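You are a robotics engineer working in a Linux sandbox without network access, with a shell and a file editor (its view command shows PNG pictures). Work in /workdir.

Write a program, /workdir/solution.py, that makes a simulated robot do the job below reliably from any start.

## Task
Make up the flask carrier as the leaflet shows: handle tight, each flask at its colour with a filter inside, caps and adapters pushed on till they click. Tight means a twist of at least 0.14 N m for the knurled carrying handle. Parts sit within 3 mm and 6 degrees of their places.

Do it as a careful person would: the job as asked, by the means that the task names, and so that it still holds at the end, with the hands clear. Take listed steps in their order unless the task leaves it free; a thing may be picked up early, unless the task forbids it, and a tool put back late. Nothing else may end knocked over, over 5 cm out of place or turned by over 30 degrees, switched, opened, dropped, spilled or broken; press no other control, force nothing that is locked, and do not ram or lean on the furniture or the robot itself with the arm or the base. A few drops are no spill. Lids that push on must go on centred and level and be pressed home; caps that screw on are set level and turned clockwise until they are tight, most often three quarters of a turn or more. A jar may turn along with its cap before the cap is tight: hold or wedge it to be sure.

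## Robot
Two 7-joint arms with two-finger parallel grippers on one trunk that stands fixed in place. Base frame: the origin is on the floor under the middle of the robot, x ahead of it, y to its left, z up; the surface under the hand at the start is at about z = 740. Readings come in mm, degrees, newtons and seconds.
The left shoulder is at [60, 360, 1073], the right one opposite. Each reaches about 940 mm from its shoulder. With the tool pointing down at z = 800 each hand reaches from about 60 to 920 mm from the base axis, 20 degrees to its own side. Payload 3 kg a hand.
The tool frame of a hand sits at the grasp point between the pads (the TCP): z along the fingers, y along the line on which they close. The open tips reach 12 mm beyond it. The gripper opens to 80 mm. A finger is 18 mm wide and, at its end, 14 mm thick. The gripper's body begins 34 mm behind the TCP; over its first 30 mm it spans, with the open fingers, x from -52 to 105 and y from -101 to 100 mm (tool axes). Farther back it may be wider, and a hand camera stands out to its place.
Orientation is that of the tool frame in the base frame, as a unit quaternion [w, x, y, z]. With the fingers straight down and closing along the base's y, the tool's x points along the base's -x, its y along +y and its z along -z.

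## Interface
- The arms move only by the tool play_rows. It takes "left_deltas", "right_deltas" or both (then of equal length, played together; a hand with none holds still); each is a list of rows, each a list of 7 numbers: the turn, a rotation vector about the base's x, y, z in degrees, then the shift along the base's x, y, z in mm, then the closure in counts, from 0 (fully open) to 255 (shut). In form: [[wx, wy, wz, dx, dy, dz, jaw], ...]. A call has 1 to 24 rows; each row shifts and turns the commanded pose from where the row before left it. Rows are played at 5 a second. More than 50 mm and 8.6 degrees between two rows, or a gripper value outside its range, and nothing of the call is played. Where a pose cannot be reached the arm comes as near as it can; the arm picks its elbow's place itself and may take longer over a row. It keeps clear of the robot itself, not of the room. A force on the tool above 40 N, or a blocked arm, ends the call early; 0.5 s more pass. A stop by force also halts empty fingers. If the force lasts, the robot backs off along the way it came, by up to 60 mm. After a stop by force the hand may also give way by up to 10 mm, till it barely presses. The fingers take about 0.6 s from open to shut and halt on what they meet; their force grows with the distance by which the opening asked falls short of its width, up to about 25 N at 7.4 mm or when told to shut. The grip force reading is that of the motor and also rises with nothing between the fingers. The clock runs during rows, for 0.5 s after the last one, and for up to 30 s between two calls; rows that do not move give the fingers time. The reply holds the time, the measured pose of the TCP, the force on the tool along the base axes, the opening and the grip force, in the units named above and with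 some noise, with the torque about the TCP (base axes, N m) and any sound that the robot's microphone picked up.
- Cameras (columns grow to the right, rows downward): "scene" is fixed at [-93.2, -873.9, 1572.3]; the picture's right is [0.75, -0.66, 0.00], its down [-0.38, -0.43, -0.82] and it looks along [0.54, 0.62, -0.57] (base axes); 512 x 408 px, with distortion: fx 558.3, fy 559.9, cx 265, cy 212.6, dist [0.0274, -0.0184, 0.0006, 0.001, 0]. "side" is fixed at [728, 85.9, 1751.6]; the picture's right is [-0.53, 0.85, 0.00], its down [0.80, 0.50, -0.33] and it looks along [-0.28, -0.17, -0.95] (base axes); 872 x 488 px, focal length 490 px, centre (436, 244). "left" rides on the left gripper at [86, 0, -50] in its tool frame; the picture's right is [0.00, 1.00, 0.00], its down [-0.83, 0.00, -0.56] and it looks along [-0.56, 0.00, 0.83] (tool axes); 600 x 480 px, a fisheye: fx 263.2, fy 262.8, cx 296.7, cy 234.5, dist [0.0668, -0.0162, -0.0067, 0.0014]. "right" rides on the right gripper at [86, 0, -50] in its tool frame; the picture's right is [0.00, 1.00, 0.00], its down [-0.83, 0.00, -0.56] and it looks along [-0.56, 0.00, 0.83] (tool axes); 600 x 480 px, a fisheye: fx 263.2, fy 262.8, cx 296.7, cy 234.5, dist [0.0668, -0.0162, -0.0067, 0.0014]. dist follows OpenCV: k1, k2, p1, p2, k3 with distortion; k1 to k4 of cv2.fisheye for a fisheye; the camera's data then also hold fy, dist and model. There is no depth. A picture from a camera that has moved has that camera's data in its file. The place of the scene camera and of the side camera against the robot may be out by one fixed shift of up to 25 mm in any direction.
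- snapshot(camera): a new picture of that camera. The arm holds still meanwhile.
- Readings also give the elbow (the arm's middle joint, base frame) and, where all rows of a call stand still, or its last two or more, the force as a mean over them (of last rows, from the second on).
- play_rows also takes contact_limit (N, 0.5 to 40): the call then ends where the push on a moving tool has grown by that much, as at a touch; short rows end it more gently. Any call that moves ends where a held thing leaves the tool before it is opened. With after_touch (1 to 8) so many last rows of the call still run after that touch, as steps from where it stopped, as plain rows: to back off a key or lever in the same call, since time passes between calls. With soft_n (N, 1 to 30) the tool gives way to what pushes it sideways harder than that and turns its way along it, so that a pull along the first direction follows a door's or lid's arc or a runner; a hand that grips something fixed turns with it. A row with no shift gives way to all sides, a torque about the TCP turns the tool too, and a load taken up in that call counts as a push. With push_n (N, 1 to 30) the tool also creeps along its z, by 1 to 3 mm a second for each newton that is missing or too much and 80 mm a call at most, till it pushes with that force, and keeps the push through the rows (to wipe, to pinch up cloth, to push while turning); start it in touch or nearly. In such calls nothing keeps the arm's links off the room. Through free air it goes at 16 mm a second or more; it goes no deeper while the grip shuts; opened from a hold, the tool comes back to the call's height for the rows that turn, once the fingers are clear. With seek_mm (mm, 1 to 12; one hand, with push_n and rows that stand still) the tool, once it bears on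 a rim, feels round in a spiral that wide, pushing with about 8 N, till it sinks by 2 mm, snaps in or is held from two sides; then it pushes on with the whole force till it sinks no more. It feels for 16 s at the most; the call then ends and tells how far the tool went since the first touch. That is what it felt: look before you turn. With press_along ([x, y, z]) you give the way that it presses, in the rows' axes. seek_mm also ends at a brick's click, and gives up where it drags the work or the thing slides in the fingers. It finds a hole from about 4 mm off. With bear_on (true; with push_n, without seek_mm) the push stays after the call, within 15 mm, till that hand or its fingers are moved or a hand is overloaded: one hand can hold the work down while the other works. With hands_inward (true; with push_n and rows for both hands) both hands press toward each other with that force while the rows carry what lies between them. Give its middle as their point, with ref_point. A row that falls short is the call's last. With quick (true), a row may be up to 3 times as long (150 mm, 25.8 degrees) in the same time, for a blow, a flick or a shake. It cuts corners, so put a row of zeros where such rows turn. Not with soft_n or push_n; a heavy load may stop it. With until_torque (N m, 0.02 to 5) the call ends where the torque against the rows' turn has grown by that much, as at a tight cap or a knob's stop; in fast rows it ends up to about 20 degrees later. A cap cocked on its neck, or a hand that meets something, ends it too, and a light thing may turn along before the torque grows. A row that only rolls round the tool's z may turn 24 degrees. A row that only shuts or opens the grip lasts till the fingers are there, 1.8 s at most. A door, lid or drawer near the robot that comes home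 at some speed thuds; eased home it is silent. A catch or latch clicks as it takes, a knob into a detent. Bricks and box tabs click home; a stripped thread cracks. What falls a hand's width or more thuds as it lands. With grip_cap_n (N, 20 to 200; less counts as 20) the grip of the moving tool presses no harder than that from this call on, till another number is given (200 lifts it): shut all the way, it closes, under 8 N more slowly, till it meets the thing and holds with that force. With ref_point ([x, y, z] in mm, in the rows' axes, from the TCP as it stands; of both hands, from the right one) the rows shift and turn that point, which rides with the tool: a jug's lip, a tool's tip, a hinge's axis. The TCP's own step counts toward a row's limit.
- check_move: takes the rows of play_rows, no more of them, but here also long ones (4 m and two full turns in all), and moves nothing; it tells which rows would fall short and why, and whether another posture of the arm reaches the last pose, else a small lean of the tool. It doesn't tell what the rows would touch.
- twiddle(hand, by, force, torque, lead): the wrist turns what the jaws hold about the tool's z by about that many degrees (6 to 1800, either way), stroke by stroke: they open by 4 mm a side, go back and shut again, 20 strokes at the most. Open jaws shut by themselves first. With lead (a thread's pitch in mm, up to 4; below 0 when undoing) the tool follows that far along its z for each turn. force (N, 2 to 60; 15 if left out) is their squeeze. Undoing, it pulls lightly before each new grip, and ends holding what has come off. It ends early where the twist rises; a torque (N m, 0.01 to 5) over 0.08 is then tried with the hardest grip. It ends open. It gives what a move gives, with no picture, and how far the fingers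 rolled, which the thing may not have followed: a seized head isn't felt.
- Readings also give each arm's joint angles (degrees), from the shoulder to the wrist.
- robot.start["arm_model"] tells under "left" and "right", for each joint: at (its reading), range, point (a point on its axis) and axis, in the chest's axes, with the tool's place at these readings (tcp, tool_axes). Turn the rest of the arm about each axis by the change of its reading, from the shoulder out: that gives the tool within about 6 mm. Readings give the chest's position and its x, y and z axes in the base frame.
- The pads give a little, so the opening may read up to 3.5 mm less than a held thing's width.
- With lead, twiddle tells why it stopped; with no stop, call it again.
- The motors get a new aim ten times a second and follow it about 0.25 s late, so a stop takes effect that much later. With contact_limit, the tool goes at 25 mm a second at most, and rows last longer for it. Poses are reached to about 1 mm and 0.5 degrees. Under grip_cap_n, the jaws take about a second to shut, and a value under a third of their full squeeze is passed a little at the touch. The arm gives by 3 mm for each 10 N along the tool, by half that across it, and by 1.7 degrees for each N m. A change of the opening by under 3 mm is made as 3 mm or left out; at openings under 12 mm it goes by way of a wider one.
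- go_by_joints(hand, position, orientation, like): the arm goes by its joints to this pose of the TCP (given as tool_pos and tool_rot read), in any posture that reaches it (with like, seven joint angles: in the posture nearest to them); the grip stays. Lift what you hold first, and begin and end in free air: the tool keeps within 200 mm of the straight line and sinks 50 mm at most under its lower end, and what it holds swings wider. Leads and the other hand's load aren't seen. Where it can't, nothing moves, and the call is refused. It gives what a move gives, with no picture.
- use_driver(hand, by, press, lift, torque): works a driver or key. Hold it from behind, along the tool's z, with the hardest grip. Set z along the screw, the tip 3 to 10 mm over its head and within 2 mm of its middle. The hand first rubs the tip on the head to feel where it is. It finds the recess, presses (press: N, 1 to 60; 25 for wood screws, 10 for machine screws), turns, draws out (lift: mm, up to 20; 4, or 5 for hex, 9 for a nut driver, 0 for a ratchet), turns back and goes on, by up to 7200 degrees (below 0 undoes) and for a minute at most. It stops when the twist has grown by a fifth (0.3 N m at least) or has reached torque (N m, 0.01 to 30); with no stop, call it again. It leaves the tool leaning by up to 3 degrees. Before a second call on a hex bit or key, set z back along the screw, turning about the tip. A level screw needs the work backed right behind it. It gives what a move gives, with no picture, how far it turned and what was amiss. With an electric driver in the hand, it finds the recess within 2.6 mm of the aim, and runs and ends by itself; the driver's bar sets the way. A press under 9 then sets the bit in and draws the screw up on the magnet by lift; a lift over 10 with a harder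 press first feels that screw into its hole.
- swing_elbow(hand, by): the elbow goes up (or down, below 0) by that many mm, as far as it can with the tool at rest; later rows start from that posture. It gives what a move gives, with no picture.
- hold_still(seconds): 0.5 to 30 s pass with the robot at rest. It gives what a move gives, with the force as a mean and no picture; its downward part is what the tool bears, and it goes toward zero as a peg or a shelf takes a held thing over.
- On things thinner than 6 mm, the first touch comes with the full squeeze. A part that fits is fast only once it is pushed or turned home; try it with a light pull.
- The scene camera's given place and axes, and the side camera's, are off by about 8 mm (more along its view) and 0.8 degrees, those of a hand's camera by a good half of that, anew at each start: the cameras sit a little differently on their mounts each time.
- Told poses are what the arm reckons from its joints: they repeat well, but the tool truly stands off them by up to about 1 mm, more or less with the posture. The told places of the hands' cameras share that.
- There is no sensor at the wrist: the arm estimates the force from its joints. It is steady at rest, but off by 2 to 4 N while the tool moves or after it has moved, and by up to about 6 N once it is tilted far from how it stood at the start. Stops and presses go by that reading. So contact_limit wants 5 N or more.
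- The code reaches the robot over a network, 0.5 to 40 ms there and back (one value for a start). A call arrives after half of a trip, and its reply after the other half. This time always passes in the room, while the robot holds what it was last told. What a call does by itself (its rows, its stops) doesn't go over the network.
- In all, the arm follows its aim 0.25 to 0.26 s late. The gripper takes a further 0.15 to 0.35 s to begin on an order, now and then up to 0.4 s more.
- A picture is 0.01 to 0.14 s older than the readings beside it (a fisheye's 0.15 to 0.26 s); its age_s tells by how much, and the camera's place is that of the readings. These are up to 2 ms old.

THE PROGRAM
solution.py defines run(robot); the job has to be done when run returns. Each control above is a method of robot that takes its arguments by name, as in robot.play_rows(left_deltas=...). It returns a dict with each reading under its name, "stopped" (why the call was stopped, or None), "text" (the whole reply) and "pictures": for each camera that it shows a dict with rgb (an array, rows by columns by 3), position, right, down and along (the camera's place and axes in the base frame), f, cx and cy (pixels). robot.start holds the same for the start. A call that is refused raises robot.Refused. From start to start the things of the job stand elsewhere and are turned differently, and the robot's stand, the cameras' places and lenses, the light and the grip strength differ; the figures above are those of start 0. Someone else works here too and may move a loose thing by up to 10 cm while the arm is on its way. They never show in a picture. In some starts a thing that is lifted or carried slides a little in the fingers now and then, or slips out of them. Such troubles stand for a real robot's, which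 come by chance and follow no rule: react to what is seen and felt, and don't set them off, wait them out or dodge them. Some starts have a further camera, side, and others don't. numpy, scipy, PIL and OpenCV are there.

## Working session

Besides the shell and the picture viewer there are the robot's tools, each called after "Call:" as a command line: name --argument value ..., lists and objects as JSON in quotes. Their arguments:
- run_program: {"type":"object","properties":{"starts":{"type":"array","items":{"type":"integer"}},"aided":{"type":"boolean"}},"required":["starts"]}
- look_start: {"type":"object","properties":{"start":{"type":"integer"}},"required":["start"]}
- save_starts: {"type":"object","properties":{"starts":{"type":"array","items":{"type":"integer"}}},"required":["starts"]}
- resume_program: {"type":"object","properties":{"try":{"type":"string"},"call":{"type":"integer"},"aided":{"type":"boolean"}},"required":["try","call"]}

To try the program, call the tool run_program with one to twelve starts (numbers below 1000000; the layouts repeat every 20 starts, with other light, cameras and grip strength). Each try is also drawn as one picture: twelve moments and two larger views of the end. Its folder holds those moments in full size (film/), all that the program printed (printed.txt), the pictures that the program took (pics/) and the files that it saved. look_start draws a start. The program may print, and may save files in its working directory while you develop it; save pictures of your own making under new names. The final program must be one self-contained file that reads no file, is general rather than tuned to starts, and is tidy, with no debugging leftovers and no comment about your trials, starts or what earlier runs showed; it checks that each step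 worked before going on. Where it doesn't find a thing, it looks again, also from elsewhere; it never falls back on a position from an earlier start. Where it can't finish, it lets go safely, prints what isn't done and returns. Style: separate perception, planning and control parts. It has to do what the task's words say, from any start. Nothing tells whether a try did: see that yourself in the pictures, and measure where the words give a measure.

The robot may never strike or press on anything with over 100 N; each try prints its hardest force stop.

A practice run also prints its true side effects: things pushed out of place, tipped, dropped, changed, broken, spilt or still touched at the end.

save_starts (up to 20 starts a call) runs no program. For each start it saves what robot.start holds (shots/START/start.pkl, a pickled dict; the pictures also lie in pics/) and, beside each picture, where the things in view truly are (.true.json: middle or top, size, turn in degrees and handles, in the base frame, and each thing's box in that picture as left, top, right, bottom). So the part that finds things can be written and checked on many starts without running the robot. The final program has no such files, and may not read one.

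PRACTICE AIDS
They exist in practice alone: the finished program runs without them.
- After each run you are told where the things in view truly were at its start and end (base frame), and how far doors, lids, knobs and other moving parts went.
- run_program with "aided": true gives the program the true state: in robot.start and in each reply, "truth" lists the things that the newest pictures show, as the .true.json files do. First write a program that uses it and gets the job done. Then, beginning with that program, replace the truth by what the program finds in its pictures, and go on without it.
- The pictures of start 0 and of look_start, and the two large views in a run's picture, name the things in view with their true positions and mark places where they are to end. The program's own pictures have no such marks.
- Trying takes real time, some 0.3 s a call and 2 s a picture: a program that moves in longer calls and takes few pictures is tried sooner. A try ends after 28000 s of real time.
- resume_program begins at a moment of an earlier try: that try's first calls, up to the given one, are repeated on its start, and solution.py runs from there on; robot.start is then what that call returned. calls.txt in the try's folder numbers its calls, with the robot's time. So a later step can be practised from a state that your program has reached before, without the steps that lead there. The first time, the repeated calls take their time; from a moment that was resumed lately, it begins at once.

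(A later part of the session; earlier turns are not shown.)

```bash
cd /workdir && wc -l src/*.py && cat src/a_geometry.py src/b_models.py
```

```text
   104 src/a_geometry.py
   326 src/b_models.py
   355 src/c_perception.py
   220 src/d_scene.py
   399 src/e_planning.py
   199 src/f_control.py
   416 src/g_job.py
   155 src/z_debug.py
  2174 total
"""Makes up the flask carrier: handle, flasks, filters, caps and adapters, in the leaflet's order.

Lengths are in mm, angles in degrees, forces in N. A pose is a 4 x 4 matrix in the base frame.
The file has five parts: geometry and models, perception, planning, control, and the job itself.
"""
import heapq
import itertools
from dataclasses import dataclass

import cv2
import numpy as np
from scipy.spatial import ConvexHull, cKDTree
from scipy.spatial.transform import Rotation, Slerp

# ======================================================================================
# Geometry
# ======================================================================================

X, Y, Z = np.eye(3)
DOWN = np.diag([-1.0, 1.0, -1.0])  # the tool pointing down, with its camera toward the robot


def unit(v):
    return v / (np.linalg.norm(v, axis=-1, keepdims=True) + 1e-12)


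def turn(axis, degrees):
    return cv2.Rodrigues(np.asarray(axis, float) * np.radians(degrees))[0]


def rotation_vector(R):
    return Rotation.from_matrix(R).as_rotvec(degrees=True)


def angle_between(a, b):
    return np.degrees(np.arctan2(np.linalg.norm(np.cross(a, b), axis=-1), np.sum(a * b, axis=-1)))


def swing(a, b):
    """The least rotation that takes direction a to direction b."""
    return turn(unit(np.cross(a, b)), angle_between(a, b))


def heading(v):
    return np.degrees(np.arctan2(v[..., 1], v[..., 0]))


def wrap(degrees, middle=0.0):
    return (degrees - middle + 180) % 360 - 180 + middle


def pose(position=(0, 0, 0), R=np.eye(3)):
    T = np.eye(4)
    T[:3, :3], T[:3, 3] = R, position
    return T


def inverse(T):
    return np.linalg.inv(T)


def rigid(T):
    """The true pose that is nearest to a slightly stretched one."""
    left, _, right = np.linalg.svd(T[:3, :3])
    return pose(T[:3, 3], left @ right)


def apply(T, points):
    return points @ T[:3, :3].T + T[:3, 3]


def shifted(T, by):
    return pose(T[:3, 3] + by, T[:3, :3])


def close(A, B, mm, degrees):
    return np.linalg.norm(A[:3, 3] - B[:3, 3]) < mm and np.linalg.norm(rotation_vector(A[:3, :3] @ B[:3, :3].T)) < degrees


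def twist(step):
    """The pose given by a shift (first three numbers) and a rotation vector (last three)."""
    return pose(step[:3], turn(step[3:], 1.0))


def spread(start, end, spacing):
    """Evenly spread points between two ends, each in the middle of its stretch."""
    count = max(1, round(float(np.linalg.norm(end - start)) / spacing))
    return start + (np.arange(count)[:, None] + 0.5) / count * (end - start)


def spokes(axis, radius, spacing):
    """Unit vectors round an axis whose ends lie about so far apart on a circle of this radius."""
    count = max(8, round(2 * np.pi * radius / spacing))
    angles = (np.arange(count)[:, None] + 0.5) * 2 * np.pi / count
    first = unit(np.cross(axis, X if abs(axis[0]) < 0.9 else Y))
    return np.cos(angles) * first + np.sin(angles) * np.cross(axis, first)


def grid(low, high, spacing):
    """All points of a regular grid that fills a rectangle."""
    axes = [np.arange(a, b + spacing / 2, spacing) for a, b in zip(low, high)]
    return np.stack(np.meshgrid(*axes, indexing="ij"), -1).reshape(-1, len(axes))


# ======================================================================================
# Models of the things and of the hand
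# ======================================================================================

TABLE_Z = 740.0
SHEET = 6.0  # thickness of the mat and of the tray
COLOURS = ("red", "blue", "yellow", "green")
WELL_X = dict(zip(COLOURS, (-108.0, -48.0, 48.0, 108.0)))  # along the carrier


class Rod:
    """A cylinder from a to b. Rims says which of its ends show as edges."""

    def __init__(self, a, b, radius, finish=None, rims=(True, True)):
        self.a, self.b = (np.array(p, float) if np.ndim(p) else p * Z for p in (a, b))
        self.radius, self.finish, self.rims = radius, finish, rims
        self.axis, self.length = unit(self.b - self.a), np.linalg.norm(self.b - self.a)

    def creases(self, spacing):
        return [Ring(end, self.radius, self.axis).creases(spacing)[0]
                for end, shown in zip((self.a, self.b), self.rims) if shown]

    def outline(self, eye, spacing, streaks):
        """The two lines along which the sight from the eye grazes the wall."""
        middle = spread(self.a, self.b, spacing)
        toward = eye - self.a - (eye - self.a) @ self.axis * self.axis
        cosine = self.radius / max(np.linalg.norm(toward), self.radius)
        front, side = unit(toward) * cosine, np.cross(self.axis, unit(toward)) * np.sqrt(1 - cosine ** 2)
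        along = np.broadcast_to(self.axis, middle.shape)
        lines = [front - side, front + side]
        if streaks and self.finish == "polished":
            lines += [unit(unit(toward) + across * side) for across in (-0.6, 0, 0.6)]
        return [(middle + self.radius * line, along) for line in lines]

    def skin(self, spacing):
        out = spokes(self.axis, self.radius, spacing)
        wall = spread(self.a, self.b, spacing)[:, None] + self.radius * out
        ends = [end + r * spokes(self.axis, r, spacing) for end in (self.a, self.b)
                for r in np.arange(self.radius, 1, -spacing)]
        return np.vstack([wall.reshape(-1, 3)] + ends)

    def holds(self, points):
        along = (points - self.a) @ self.axis
        off_axis = np.linalg.norm(points - self.a - along[:, None] * self.axis, axis=1)
        return (along > 0) & (along < self.length) & (off_axis < self.radius)

    def hides(self, eye, points, inset):
        """Whether the rod, made smaller by the inset, lies between the eye and each point."""
        ray, origin = points - eye, eye - self.a
        ray_z, origin_z = ray @ self.axis + 1e-9, origin @ self.axis
        a = np.sum(ray * ray, axis=1) - ray_z ** 2 + 1e-9
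        b = ray @ origin - ray_z * origin_z
        square = b * b - a * (origin @ origin - origin_z ** 2 - (self.radius - inset) ** 2)
        root = np.sqrt(np.maximum(square, 0))
        ends = (inset - origin_z) / ray_z, (self.length - inset - origin_z) / ray_z
        enter = np.maximum(np.maximum((-b - root) / a, np.minimum(*ends)), 0)
        leave = np.minimum(np.minimum((-b + root) / a, np.maximum(*ends)), 1)
        return enter < leave


class Box:
    """A box along the axes of its thing. Of its edges, those round the top are looked for."""

    finish = None

    def __init__(self, xs, ys, zs):
        self.low, self.high = np.sort(np.array([xs, ys, zs], float), axis=1).T

    def creases(self, spacing):
        (x0, y0, _), (x1, y1, z) = self.low, self.high
        corners = np.array([[x0, y0, z], [x1, y0, z], [x1, y1, z], [x0, y1, z]])
        sides = [(spread(a, b, 2 * spacing), unit(b - a)) for a, b in zip(corners, np.roll(corners, -1, 0))]
        return [(points, np.broadcast_to(along, points.shape)) for points, along in sides]

    def outline(self, eye, spacing, streaks):
        return []

    def skin(self, spacing):
        axes = [np.linspace(a, b, int((b - a) / spacing) + 2) for a, b in zip(self.low, self.high)]
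        points = np.stack(np.meshgrid(*axes), -1).reshape(-1, 3)
        return points[((points == self.low) | (points == self.high)).any(axis=1)]

    def holds(self, points):
        return ((points > self.low) & (points < self.high)).all(axis=1)

    def hides(self, eye, points, inset):
        ray = points - eye + 1e-9
        first, second = (self.low + inset - eye) / ray, (self.high - inset - eye) / ray
        enter = np.maximum(np.minimum(first, second).max(axis=1), 0)
        return enter < np.minimum(np.maximum(first, second).min(axis=1), 1)


class Ring:
    """A circular edge on a surface: the rim of a hole or the border of a colour."""

    def __init__(self, centre, radius, axis=Z):
        self.centre = np.array(centre, float) if np.ndim(centre) else centre * Z
        self.radius, self.axis = radius, axis

    def creases(self, spacing):
        out = spokes(self.axis, self.radius, spacing)
        return [(self.centre + self.radius * out, np.cross(self.axis, out))]


class Shape:
    """A rigid thing in its own frame: solids, rings on them, and marks of colour as (paint, points)."""

    def __init__(self, solids, rings=(), marks=(), spacing=3.0):
        self.solids, self.marks, self.spacing = solids, marks, spacing
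        self.creases = [edge for item in (*solids, *rings) for edge in item.creases(spacing)]
        self.skin = np.vstack([s.skin(1.5 * spacing) for s in solids])
        self.middle = (self.skin.min(axis=0) + self.skin.max(axis=0)) / 2
        self.reach = np.linalg.norm(self.skin - self.middle, axis=1).max()

    def hides(self, eye, points, inset=0.3, through_glass=True):
        hidden = np.zeros(len(points), bool)
        for solid in self.solids:
            if not (through_glass and solid.finish == "glass"):
                hidden |= solid.hides(eye, points, inset)
        return hidden

    def contour(self, eye, streaks=False):
        """Points on the edges that the eye sees, and the edges' directions there.

        Streaks adds the lines of light and dark that run along polished tubes.
        """
        edges = self.creases + [edge for s in self.solids for edge in s.outline(eye, self.spacing, streaks)]
        points, directions = (np.vstack(column) for column in zip(*edges))
        seen = ~self.hides(eye, points)
        return points[seen], directions[seen]


def band(paint, radius, heights, x=0.0):
    """A mark of colour: circles of one radius at some heights."""
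    return paint, np.vstack([(x, 0, z) + radius * spokes(Z, radius, 10.0) for z in heights])


def flask_shape(colour):
    return Shape([Rod(0, 48, 19.8, "glass", (False, False)), Rod(48, 73, 20),
                  Rod(73, 86, 19.8, "glass", (False, False)), Rod(93, 106, 15.5, "glass", (False, True))],
                 [Ring(106, 14)], [band(colour, 20, (54, 60, 66))])


KNEE, LEAN = 47 * Z, turn(X, -45) @ Z  # an adapter rises from its tip to the knee, then leans toward its y


def adapter_shape():
    path = [0 * Z, KNEE - 9 * Z, KNEE + 9 * LEAN, KNEE + 45.3 * LEAN]
    tube = [Rod(a, b, 6, "polished", (i == 0, False)) for i, (a, b) in enumerate(zip(path, path[1:]))]
    wall = np.vstack([spread(rod.a, rod.b, 7.0) + 6 * side for rod in tube for side in spokes(rod.axis, 6, 5.0)])
    return Shape(tube + [Rod(path[-1], KNEE + 48.5 * LEAN, 9.7, "polished")], marks=[("warm", wall)], spacing=2.5)


CARRIER = Shape([Box((-142, 142), (-33.2, 33.2), (0, 36))],
                [Ring((x, 0, 36.3), r) for x in WELL_X.values() for r in (21.5, 26.5)] + [Ring(36, 5.2)],
                [band("pale " + colour, 24.5, [36.3], x) for colour, x in WELL_X.items()], spacing=4.0)
ADAPTER_HOLES = [np.array((x, y, SHEET)) for x in (11.0, 73.0) for y in (-42.0, 42.0)]  # their floors, on the tray
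HANDLE_HOLE = np.array((112.0, 0.0, 12.0))
TRAY = Shape([Box((-133, 133), (-73.5, 73.5), (0, SHEET)), Box((-7, 127), (-60, 60), (SHEET, 26))],
             [Ring(hole + 20 * Z, 7) for hole in ADAPTER_HOLES], spacing=3.5)
MAT = Shape([Box((-134, 134), (-79, 79), (0, SHEET))],
            marks=[("mat", grid((-120, -70, SHEET), (120, 70, SHEET), 35.0))], spacing=4.0)
LEAFLET = Shape([Box((0, 297), (-210, 210), (-3, 0))], marks=[("warm", grid((15, -195, 0), (150, 195, 0), 26.0))],
                spacing=6.0)
HANDLE = Shape([Rod(0, 14, 3.8), Rod(14, 18, 7.8), Rod(18, 123, 4.8, None, (False, False)),
                Rod(123, 143.5, 12.8), Rod(125, 141.5, 14.5, None, (False, False))],
               marks=[band("black", 14.5, (128, 138)), band("black", 8, [143.5])])
FLASKS = {colour: flask_shape(colour) for colour in COLOURS}
FILTER = Shape([Rod(0, 7.5, 13, None, (False, False)), Rod(7.5, 15, 15)], [Ring(15, 11)],
               [band("white", 13, [15]), band("white", 13, [7.5])], spacing=2.5)
CAP = Shape([Rod(0, 26.5, 23.6), Rod(26.5, 45.3, 11.6)], [Ring(45.3, 6.8)],
            [band("brown", 23.6, (8, 20)), band("brown", 18, [26.5]), band("brown", 11.6, [37])])
ADAPTER = adapter_shape()
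FLANGE = Shape(ADAPTER.solids[-1:], spacing=1.5)
END_FOR_END = pose(KNEE) @ pose(R=turn(unit(LEAN - Z), 180)) @ pose(-KNEE)  # only the flange tells these two apart
HAND_BODY = [Box((-22, 22), (-102, 102), (-45, -34)), Box((-31, 31), (-102, 102), (-100, -45)),
             Box((-52, -30), (-20, 20), (-88, -44)), Box((25, 80), (-14, 14), (-102, -68)),
             Box((-48, 48), (-55, 55), (-260, -97))]
HAND_CAMERA = Box((72, 112), (-22, 22), (-90, -48))
HAND_CAMERA_AT = np.array([86.0, 0.0, -50.0])


def pad_edges(opening, half=8.85, back=-5.5, tip=9.2, thick=8.4):
    """Points on the crisp edges of the two black pads, and their directions, in the tool frame."""
    lines = np.array([[(half, 1, tip), (half, thick + 2, tip)], [(-half, 0, back), (-half, thick - 1, back)],
                      [(half, thick, back + 1), (half, thick, tip - 1)],
                      [(1 - half, thick, back), (half - 1, thick, back)]]) + opening / 2 * Y
    lines = np.vstack([lines, lines * (1, -1, 1)])
    points = np.linspace(lines[:, 0], lines[:, 1], 10, axis=1)
    return points.reshape(-1, 3), np.repeat(unit(lines[:, 1] - lines[:, 0]), 10, axis=0)


def fingers(opening):
    """Both fingers as boxes in the tool frame."""
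    steps = ((9, 0, 14, (-9, 12)), (10, 2, 20, (-20, -9)), (10.5, 6, 27, (-36, -20)))
    return [Box((-half, half), (side * (opening / 2 + inner), side * (opening / 2 + outer)), zs)
            for half, inner, outer, zs in steps for side in (-1, 1)]


def yaws(step, low=0, high=360):
    return [turn(Z, angle) for angle in np.arange(low, high, step)]


def lying(tilt, step):
    return [R @ turn(Y, tilt) for R in yaws(step)]


@dataclass(frozen=True, eq=False)
class Grip:
    """A way to pinch a part round one of its axes. Tilt 0 takes it from above, 90 from the side."""
    point: np.ndarray  # on that axis, between the pads
    axis: np.ndarray
    width: float
    tilt: float
    cost: float
    spins: tuple = tuple(range(0, 360, 15))  # round the axis; at 0 the fingers close along the part's x
    depth: float = 0.0  # how far beyond the TCP the point lies

    def tool(self, spin):
        """The tool's pose in the part's frame."""
        R = swing(Z, self.axis) @ turn(Z, spin + 90) @ turn(Y, -self.tilt) @ DOWN
        return pose(self.point - self.depth * R[:, 2], R)


def top_grips(floor, width, tilts, **options):
    """Grips from above whose fingertips end at the height of the floor."""
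    def height(tilt):
        return floor + 12 * np.cos(np.radians(tilt)) + 9 * abs(np.sin(np.radians(tilt)))
    return [Grip(height(tilt) * Z, Z, width, tilt, cost, **options) for tilt, cost in tilts.items()]


def side_grips(point, axis, width, cost, spins=(0, 180), tilts=(90, 70, 110, -90, -70, -110), depths=(0, 4, 6, 7.5)):
    """Grips across an axis. With a tilt above 0 the hand's camera is on the side of the axis's start."""
    return [Grip(point, axis, width, tilt, cost + depth / 2 + abs(abs(tilt) - 90) / 8, spins, depth)
            for tilt in tilts for depth in depths]


def tip_grips(points, axis, width, spins=(0, 180)):
    """Grips with the very tips of the fingers, for a part beside which they can't go further down."""
    return [grip for point in points for grip in side_grips(point, axis, width, 0, spins, (90, -90), (10, 11.5, 13, 14.5))]


@dataclass(frozen=True, eq=False)
class Kind:
    """A sort of part: how it looks and lies, how it may be held, and how it sits on the carrier."""
    name: str
    shape: Shape
    sure: float  # the quality from which it counts as seen
    rests: list  # groups of orientations in which it may lie, the likeliest first
    seating_grips: list  # with these it can be put in its place
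    passing_grips: list  # these leave room for the other hand to take it in a seating grip
    moving_grips: list  # with these it can only be moved into the open
    seat: float  # height of its origin over the bench when in place
    entry: float  # how far above that it first meets what takes it
    fastening: str  # "rests", "clicks" or "screws"
    spare: float = 0.0  # it is let go this far above its seat
    squash: float = 0.0  # a soft part is pinched by only this share of its width, so that it stays round
    dragging_grips: list = ()  # with these it can be slid along the bench, but not lifted


LEANS = {0: 0.0, 12: 0.6, -12: 0.8, 25: 1.5, -25: 2.0, 35: 3.0, -35: 4.0, 45: 5.0, -45: 6.0}
ROLLS = tuple(base + roll for base in (90, 270) for roll in range(-30, 31, 10))
UPRIGHT = [np.eye(3)]
HANDLE_KIND = Kind("handle", HANDLE, 0.24, [lying(86, 6)], top_grips(120, 29.5, {0: 0.0}),
                   side_grips(85 * Z, Z, 9.5, 1) + side_grips(60 * Z, Z, 9.5, 2),
                   side_grips(132 * Z, Z, 29.5, 1), 22.0, 14.0, "screws",
                   dragging_grips=tip_grips([35 * Z, 70 * Z, 105 * Z], Z, 9.5) + tip_grips([132 * Z], Z, 29.5))
FLASK_KINDS = {colour: Kind(colour + " flask", shape, 0.24, [UPRIGHT, lying(90, 10)], top_grips(94, 30.5, LEANS),
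                            side_grips(45 * Z, Z, 39.5, 1) + side_grips(25 * Z, Z, 39.5, 2),
                            side_grips(70 * Z, Z, 39.5, 1), 8.0, 28.0, "rests", 0.5)
               for colour, shape in FLASKS.items()}
FILTER_KIND = Kind("filter", FILTER, 0.38, [UPRIGHT, lying(90, 20)],
                   top_grips(5.5, 29.0, {0: 0.0, 12: 1.5, -12: 1.5, 25: 3.0, -25: 3.0, 45: 6.0, -45: 6.0})
                   + top_grips(9.0, 29.0, {0: 8.0, 25: 10.0}),
                   side_grips(9 * Z, Z, 29.0, 1) + [Grip(1 * Z, Z, 28.0, 180, 1.0)], [], 106.5, 7.5, "rests", 2.5)
CAP_KIND = Kind("cap", CAP, 0.28, [UPRIGHT, lying(90, 15)], top_grips(28, 23.0, LEANS),
                side_grips(12 * Z, Z, 47.0, 1), side_grips(37 * Z, Z, 23.0, 1), 100.0, 21.5, "clicks", squash=0.1)
ADAPTER_KIND = Kind("adapter", ADAPTER, 0.26, [lying(90, 12) + lying(-90, 12)],
                    top_grips(29, 12.0, {25: 0.0, 15: 1.0, 35: 1.0, 45: 3.0}, spins=(0,))
                    + top_grips(29, 12.0, {-25: 3.0, -15: 4.0, -35: 4.0}, spins=(180,)),
                    side_grips(12 * Z, Z, 12.0, 0, ROLLS, (90, 110)) + side_grips(6 * Z, Z, 12.0, 2, ROLLS, (90, 110)),
                    side_grips(28 * Z, Z, 12.0, 0, ROLLS) + side_grips(12 * Z, Z, 12.0, 2, ROLLS, (-90,))
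                    + side_grips(KNEE + 18 * LEAN, LEAN, 12.0, 0, ROLLS) + side_grips(KNEE + 32 * LEAN, LEAN, 12.0, 1, ROLLS),
                    126.0, 20.0, "clicks",
                    dragging_grips=tip_grips([8 * Z, 22 * Z, 35 * Z], Z, 12.0, ROLLS)
                    + tip_grips([KNEE + 12 * LEAN, KNEE + 22 * LEAN, KNEE + 33 * LEAN], LEAN, 12.0, ROLLS))


def resting_up(shape, up):
    """The direction in a shape's own frame that points up once it has toppled, from one given, onto a level surface."""
    faces, centre = ConvexHull(shape.skin).equations, shape.skin.mean(axis=0)
    ups, heights = -faces[:, :3], -faces @ (*centre, 1)
    feet = centre - heights[:, None] * ups
    stable = (faces[:, 3] - feet @ ups.T).max(axis=1) < 0.01
    return ups[np.argmin(np.where(stable, angle_between(ups, up) + heights, np.inf))]


def resting_on(shape, R, place):
    """The pose at which a shape, turned as given, lies on a level surface with its middle over a place on it."""
    return pose(place - (R @ shape.middle) * (1, 1, 0) - (shape.skin @ R[2]).min() * Z, R)


@dataclass(eq=False)
class Thing:
    shape: Shape
    pose: np.ndarray
    kind: Kind = None
    in_hole: bool = False  # it stands in one of the holes of the tray's block

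    @property
    def middle(self):
        return apply(self.pose, self.shape.middle)

    @property
    def skin(self):
        return apply(self.pose, self.shape.skin)

    @property
    def tilt(self):
        return angle_between(self.pose[:3, 2], Z)

    def holds(self, points):
        local = apply(inverse(self.pose), points)
        return np.any([solid.holds(local) for solid in self.shape.solids], axis=0)
```

```bash
cd /workdir && cat src/c_perception.py
```

```text
# ======================================================================================
# Perception
# ======================================================================================

DIRECTIONS = 8  # edge directions that the coarse search tells apart
PAINTS = {  # hue, how far it may stray, and the saturation from doubtful to sure
    "red": (2, 12, 0.40, 0.55), "blue": (216, 16, 0.42, 0.56), "yellow": (49, 14, 0.35, 0.55),
    "green": (138, 25, 0.33, 0.46), "brown": (12, 14, 0.18, 0.32), "mat": (208, 14, 0.12, 0.24),
    "pale red": (3, 18, 0.08, 0.22), "pale blue": (217, 16, 0.08, 0.20), "pale yellow": (51, 16, 0.08, 0.20),
    "pale green": (130, 32, 0.05, 0.15)}


class Camera:
    """A hand's fisheye. Mount is how it truly sits, against the place that the robot tells."""

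    def __init__(self, picture):
        self.focal = np.array([picture["f"], picture["fy"]])
        self.centre = np.array([picture["cx"], picture["cy"]])
        self.distortion = np.array(picture["dist"], float)
        self.size = picture["rgb"].shape[1::-1]
        self.mount = np.eye(4)
        width, height = self.size
        pixels = np.stack(np.meshgrid(np.arange(1.5, width, 4), np.arange(1.5, height, 4)), -1)
        flat = cv2.fisheye.undistortPoints(((pixels - self.centre) / self.focal).reshape(-1, 1, 2),
                                           np.eye(3), self.distortion).reshape(-1, 2)
        self.rays = unit(np.column_stack([flat, np.ones(len(flat))]))
        self.in_lens = np.linalg.norm(pixels - self.centre, axis=-1) < 0.485 * width

    def project(self, points):
        """Pixels of points given in the camera's own frame."""
        off_axis = np.hypot(points[..., 0], points[..., 1]) + 1e-9
        theta = np.minimum(np.arctan2(off_axis, points[..., 2]), 1.4)
        k, square = self.distortion, theta * theta
        scale = theta * (1 + square * (k[0] + square * (k[1] + square * (k[2] + square * k[3])))) / off_axis
        return points[..., :2] * scale[..., None] * self.focal + self.centre


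class View:
    """One picture of a hand's camera, with the measures of edge and colour that are drawn from it."""

    def __init__(self, camera, picture, tool, opening):
        self.camera, self.tool, self.opening = camera, tool, opening
        axes = np.column_stack([picture["right"], picture["down"], picture["along"]])
        self.told = pose(picture["position"], Rotation.from_matrix(axes).as_matrix())
        self.rgb = cv2.GaussianBlur(picture["rgb"].astype(np.float32), (0, 0), 0.8)
        self.tensor = self._edge_tensor()
        self.mask_hand()
        self._maps = {}

    def _edge_tensor(self):
        """Per pixel: xx, xy and yy of the colour gradient, and the least square that counts as an edge."""
        light = self.rgb.mean(axis=2, keepdims=True)
        channels = 2 * self.rgb - light
        gx, gy = (cv2.Scharr(channels, cv2.CV_32F, *order, scale=1 / 32) for order in ((1, 0), (0, 1)))
        floor = (0.5 + 0.016 * cv2.blur(light, (5, 5))) ** 2
        return np.dstack([(gx * gx).mean(axis=2), (gx * gy).mean(axis=2), (gy * gy).mean(axis=2), floor])

    def mask_hand(self):
        """Marks the pixels that show the room rather than the hand itself."""
        in_tool = inverse(self.tool) @ self.pose
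        ends = apply(in_tool, 250 * self.camera.rays)
        boxes = HAND_BODY[:2] + fingers(self.opening)
        covered = np.any([box.hides(in_tool[:3, 3], ends, -1.0) for box in boxes], axis=0)
        free = self.camera.in_lens & ~covered.reshape(self.camera.in_lens.shape)
        free[[0, -1]] = free[:, [0, -1]] = False
        self.free = cv2.resize(free.astype(np.uint8), self.camera.size, interpolation=cv2.INTER_NEAREST) > 0

    @property
    def pose(self):
        return self.told @ self.camera.mount

    @property
    def eye(self):
        return self.pose[:3, 3]

    def project(self, points):
        return self.camera.project(apply(inverse(self.pose), points))

    def index(self, pixels):
        """Where pixels lie in a flattened picture; those outside it go to its border."""
        width, height = self.camera.size
        whole = np.clip(pixels + 0.5, 0, (width - 1, height - 1)).astype(np.int32)
        return whole[..., 1] * width + whole[..., 0]

    def pixels_per_mm(self, points):
        return self.camera.focal[0] / np.linalg.norm(points.mean(axis=0) - self.eye)

    def hidden(self, points, others):
        """Whether points lie behind one of the other things."""
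        hidden = np.zeros(len(points), bool)
        if len(points):
            sight, eye = points - self.eye, self.eye
            for other in others:
                toward = other.middle - eye
                nearest = np.clip(sight @ toward / np.sum(sight * sight, axis=1), 0, 1)[:, None] * sight
                if np.linalg.norm(nearest - toward, axis=1).min() < other.shape.reach:
                    back = inverse(other.pose)
                    hidden |= other.shape.hides(apply(back, eye), apply(back, points), 0.5)
        return hidden

    def shows(self, points, others=()):
        """Whether points are in the picture and not behind the hand or one of the other things."""
        return self.free.ravel()[self.index(self.project(points))] & ~self.hidden(points, others)

    def normals(self, points, directions):
        along = unit(self.project(points + 0.5 * directions) - self.project(points - 0.5 * directions))
        return np.column_stack([-along[:, 1], along[:, 0]])

    def edge_maps(self):
        """For each direction of the normal, how clearly an edge lies at or next to each pixel."""
        if "edges" not in self._maps:
            angles = np.arange(DIRECTIONS) * np.pi / DIRECTIONS
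            layers = [edge_strength(self.tensor, np.float32(np.cos(a)), np.float32(np.sin(a)))[1] for a in angles]
            self._maps["edges"] = np.array([cv2.GaussianBlur(layer, (0, 0), 1.0).ravel() for layer in layers], np.float16)
        return self._maps["edges"]

    def paint_map(self, paint):
        """How well (0 to 1) each pixel matches a paint."""
        if paint not in self._maps:
            hue, saturation, value = cv2.split(cv2.cvtColor(self.rgb, cv2.COLOR_RGB2HSV))
            if paint == "black":
                match = ramp(value / np.median(value[self.free]), 0.67, 0.45)
            elif paint == "white":
                match = ramp(saturation, 0.28, 0.17)
            elif paint == "warm":  # steel and paper, against the cool colours of the bench and the block
                match = ramp(3 * self.rgb[..., 0] / (self.rgb.sum(axis=2) + 1), 0.93, 0.985)
            else:
                middle, stray, doubtful, sure = PAINTS[paint]
                match = ramp(np.abs(wrap(hue - middle)) / stray, 1.25, 0.75) * ramp(saturation, doubtful, sure)
            self._maps[paint] = match.ravel().astype(np.float16)
        return self._maps[paint]

    def edge_layers(self, points, directions):
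        normals = self.normals(points, directions)
        return np.round(heading(normals) * DIRECTIONS / 180).astype(int) % DIRECTIONS

    def edge_peaks(self, pixels, normals, reach):
        """The edges that cross each normal within reach: their offsets in pixels and their strengths."""
        steps = np.arange(-reach - 1, reach + 2)
        spots = (pixels[:, None] + steps[:, None] * normals[:, None]).astype(np.float32)
        tensor = cv2.remap(self.tensor, spots, None, cv2.INTER_LINEAR, borderMode=cv2.BORDER_REPLICATE)
        across, strength = edge_strength(tensor, normals[:, :1], normals[:, 1:])
        size = np.sqrt(across)
        before, here, after = size[:, :-2], size[:, 1:-1], size[:, 2:]
        peak = (here > before) & (here >= after)
        offsets = steps[1:-1] + peak * (after - before) / (2 * np.maximum(2 * here - before - after, 1e-6))
        return offsets, peak * strength[:, 1:-1] * np.sqrt(here / (size.max(axis=1, keepdims=True) + 1e-6))


def ramp(value, zero, one):
    return np.clip((value - zero) / (one - zero), 0, 1)


def edge_strength(tensor, nx, ny):
    """The squared gradient along a normal, and how clearly (0 to 1) that is an edge of this direction."""
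    xx, xy, yy, floor = np.moveaxis(tensor, -1, 0)
    across = np.maximum(xx * nx * nx + 2 * xy * nx * ny + yy * ny * ny, 0)
    return across, across / (across + 4 * (xx + yy - across) + floor)


def edge_equations(view, points, directions, blur):
    """Matches model edges to the picture's edges within about blur pixels.

    Gives a function that tells how far each point crosses its edge for a small shift and turn in a given
    frame, how far it has to go, and the weight of that match.
    """
    pixels, normals = view.project(points), view.normals(points, directions)
    offsets, strengths = view.edge_peaks(pixels, normals, int(np.ceil(2.5 * blur)) + 1)
    votes = strengths ** 2 * np.exp(-0.5 * (offsets / blur) ** 2)
    total = votes.sum(axis=1)
    error = (votes * offsets).sum(axis=1) / (total + 1e-9)
    per_mm = np.sum((view.project(points[:, None] + 0.05 * np.eye(3)) - pixels[:, None]) * normals[:, None], 2) / 0.05

    def slopes(frame):
        per_degree = np.radians(np.cross(points - frame[:3, 3], per_mm))
        return np.hstack([per_mm @ frame[:3, :3], per_degree @ frame[:3, :3]])

    return slopes, error, total / (total + 0.1) / (1 + blur ** 2)


def visible_contour(view, shape, T, others=()):
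    points, directions = shape.contour(apply(inverse(T), view.eye))
    points, directions = apply(T, points), directions @ T[:3, :3].T
    shown = view.shows(points, others)
    return points[shown], directions[shown]


def visible_marks(view, shape, T, others=()):
    """The shape's marks of colour, with only the points that the camera sees."""
    eye = apply(inverse(T), view.eye)
    marks = [(paint, apply(T, points[~shape.hides(eye, points, 0.05)])) for paint, points in shape.marks]
    return [(paint, points[view.shows(points, others)]) for paint, points in marks]


def likeness(edge, colour):
    return edge * (0.25 + 0.75 * colour)


def share_seen(view, shape, T, others=()):
    whole = shape.contour(apply(inverse(T), view.eye))[0]
    return view.shows(apply(T, whole), others).mean()


def quality(shape, T, views, others=()):
    """How well (0 to 1) the pictures show the shape at this pose."""
    edges, colours = [np.zeros(0)], []
    for view in views:
        points, directions = visible_contour(view, shape, T, others)
        if len(points) < 8:
            continue
        within = max(1.2, 0.8 * view.pixels_per_mm(points))
        offsets, strengths = view.edge_peaks(view.project(points), view.normals(points, directions), int(2 * within) + 1)
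        edges.append((strengths * np.exp(-0.5 * (offsets / within) ** 2)).max(axis=1))
        for paint, spots in visible_marks(view, shape, T, others):
            colours.extend(view.paint_map(paint)[view.index(view.project(spots))])
    edges = np.concatenate(edges)
    enough = 0.35 * min(len(views), 3) * len(shape.contour(apply(inverse(T), views[0].eye))[0])
    return likeness(edges.sum() / max(len(edges), enough), np.mean(colours, dtype=float) if colours else 1.0)


class Probes:
    """Points on a shape at which the pictures are sampled to rate, roughly but fast, many poses near one pose."""

    def __init__(self, shape, T, views, count, others=()):
        self.sets, self.count, self.painted = [], count, bool(shape.marks)
        for view in views:
            points, directions = shape.contour(apply(inverse(T), view.eye), streaks=True)
            points, directions = apply(T, points), directions @ T[:3, :3].T
            chosen = self._pick(view, points, count, others)
            self.sets.append((0, view, points[chosen], view.edge_layers(points[chosen], directions[chosen])))
            for paint, spots in shape.marks:
                spots = apply(T, spots[~shape.hides(apply(inverse(T), view.eye), spots, 0.05)])
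                self.sets.append((1, view, spots[self._pick(view, spots, count // 3 // len(shape.marks) + 1, others)], paint))

    @staticmethod
    def _pick(view, points, count, others):
        chosen = np.unique(np.linspace(0, len(points) - 1, min(count, len(points))).astype(int))
        return chosen[~view.hidden(points[chosen], others)]

    def rate(self, move):
        """Ratings of a batch of poses; move takes points at the first pose to where they lie at each of them."""
        sums, counts = [0.0, 0.0], [0.3 * self.count, 0.1]
        for row, view, points, what in self.sets:
            index = view.index(view.project(move(points)))
            values = view.paint_map(what)[index] if row else view.edge_maps()[what, index]
            free = view.free.ravel()[index]
            sums[row] += (values * free).sum(axis=1, dtype=np.float32)
            counts[row] += free.sum(axis=1)
        return likeness(sums[0] / counts[0], sums[1] / counts[1] if self.painted else 1.0)


def explore(shape, guess, views, slack, frame, others):
    """The best-rated step away from a guess, by drawing ever tighter batches of random steps."""
    random = np.random.default_rng(0)
    probes, origin, axes = Probes(shape, guess, views, 90, others), frame[:3, 3], frame[:3, :3]
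    middle, scatter = np.zeros(6), np.diag(np.square(slack))
    for _ in range(6):
        steps = random.multivariate_normal(middle, scatter, 250)
        turns = Rotation.from_rotvec(steps[:, 3:] @ axes.T, degrees=True).as_matrix().transpose(0, 2, 1)
        ratings = probes.rate(lambda points: (points - origin) @ turns + (origin + steps[:, :3] @ axes.T)[:, None])
        best = steps[np.argsort(0.002 * np.sum(np.square(steps / slack), axis=1) - ratings)[:15]]
        middle, scatter = best.mean(axis=0), 0.8 * np.cov(best.T) + 0.2 * scatter
    return middle


def fit(shape, guess, views, slack, frame=None, others=(), rough=False):
    """The pose near a guess at which the shape's edges lie best on those of the pictures.

    Slack is how far the guess may be off in shift and turn, along the axes of the frame and about its origin.
    A rough guess is first improved by a random search.
    """
    frame = pose(apply(guess, shape.middle)) if frame is None else frame
    prior = np.diag(1 / np.square(slack))
    step = explore(shape, guess, views, slack, frame, others) if rough else np.zeros(6)
    for within in np.geomspace(1.5 if rough else 2.2, 0.5, 7):
        T = frame @ twist(step) @ inverse(frame) @ guess
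        matrix, vector = prior.copy(), -prior @ step
        for view in views:
            points, directions = visible_contour(view, shape, T, others)
            if len(points) < 8:
                continue
            slopes, error, weight = edge_equations(view, points, directions, max(0.8, within * view.pixels_per_mm(points)))
            slopes = slopes(shifted(frame, frame[:3, :3] @ step[:3]))
            weight *= min(0.3, 30 / len(points))  # errors along an edge are not independent
            matrix += slopes.T @ (weight[:, None] * slopes)
            vector += slopes.T @ (weight * error)
        step += 1.3 * np.linalg.solve(matrix, vector)
    return frame @ twist(step) @ inverse(frame) @ guess


def candidates(shape, turns, places, views, most):
    """The likeliest poses of a shape that is turned in one of the given ways and rests on one of the places."""
    tile_of = np.unique((places[:, :2] - places[:, :2].min(axis=0)) // 130, axis=0, return_inverse=True)[1]
    found = []
    for tile, R in itertools.product(np.unique(tile_of), turns):
        here = places[tile_of == tile] - Z * ((shape.skin - shape.middle) @ R[2]).min()
        centre = here.mean(axis=0)
        for count, keep in ((14, max(100, len(here) // 12)), (60, 40)):
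            probes = Probes(shape, pose(centre - R @ shape.middle, R), views, count)
            ratings = probes.rate(lambda points: points + (here - centre)[:, None])
            best = np.argsort(-ratings)[:keep]
            here, ratings = here[best], ratings[best]
        found += [(rating, place, R) for rating, place in zip(ratings, here)]
    kept = []
    for _, place, R in sorted(found, key=lambda entry: -entry[0])[:1500]:
        T = pose(place - R @ shape.middle, R)
        ends = apply(T, shape.skin[[0, -1]])
        if all(np.linalg.norm(ends - other, axis=1).max() > 14 for _, other in kept):
            kept.append((T, ends))
            if len(kept) == most:
                break
    return [T for T, _ in kept]


def find_pads(camera, views):
    """A first guess of how a camera sits on its hand: the shift that brings the pads onto their edges."""
    shifts = grid([-16] * 3, [16] * 3, 1.5)
    score = -0.5 * np.sum(shifts ** 2, axis=1) / 80 ** 2
    for view in views:
        pads, along = pad_edges(view.opening)
        pads, along = apply(view.tool, pads[::2]), along[::2] @ view.tool[:3, :3].T
        pixels = camera.project(apply(inverse(view.told), pads) - shifts[:, None])
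        score += view.edge_maps()[view.edge_layers(pads, along), view.index(pixels)].mean(axis=1) / len(views)
    camera.mount = pose(shifts[np.argmax(score)])
    for view in views:
        view.mask_hand()


def calibrate(camera, views, carrier):
    """Finds how a camera sits on its hand, from its own pads and from the carrier in several views.

    Gives the carrier's pose, which is found along with it.
    """
    prior = np.diag(1 / np.square([5.0] * 3 + [0.5] * 3 + [20.0] * 3))
    frame, flat = pose(carrier[:3, 3]), np.eye(6)[:, [0, 1, 5]]
    total, T = np.concatenate([camera.mount[:3, 3], rotation_vector(camera.mount[:3, :3]), [0, 0, 0]]), carrier
    for blur in np.geomspace(4, 0.8, 16):
        matrix, vector = prior.copy(), -prior @ total
        for view in views:
            pads, along = pad_edges(view.opening)
            sights = [(*visible_contour(view, CARRIER, T), flat, blur),
                      (apply(view.tool, pads), along @ view.tool[:3, :3].T, 0 * flat, min(blur, 2.0))]
            for points, directions, moved, within in sights:
                if len(points) < 8:
                    continue
                slopes, error, weight = edge_equations(view, points, directions, within)
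                slopes = np.hstack([-slopes(view.pose), slopes(frame) @ moved])
                matrix += slopes.T @ (weight[:, None] * slopes)
                vector += slopes.T @ (weight * error)
        total += np.linalg.solve(matrix, vector)
        camera.mount = twist(total[:6])
        T = frame @ twist(flat @ total[6:]) @ inverse(frame) @ carrier
    return T
```

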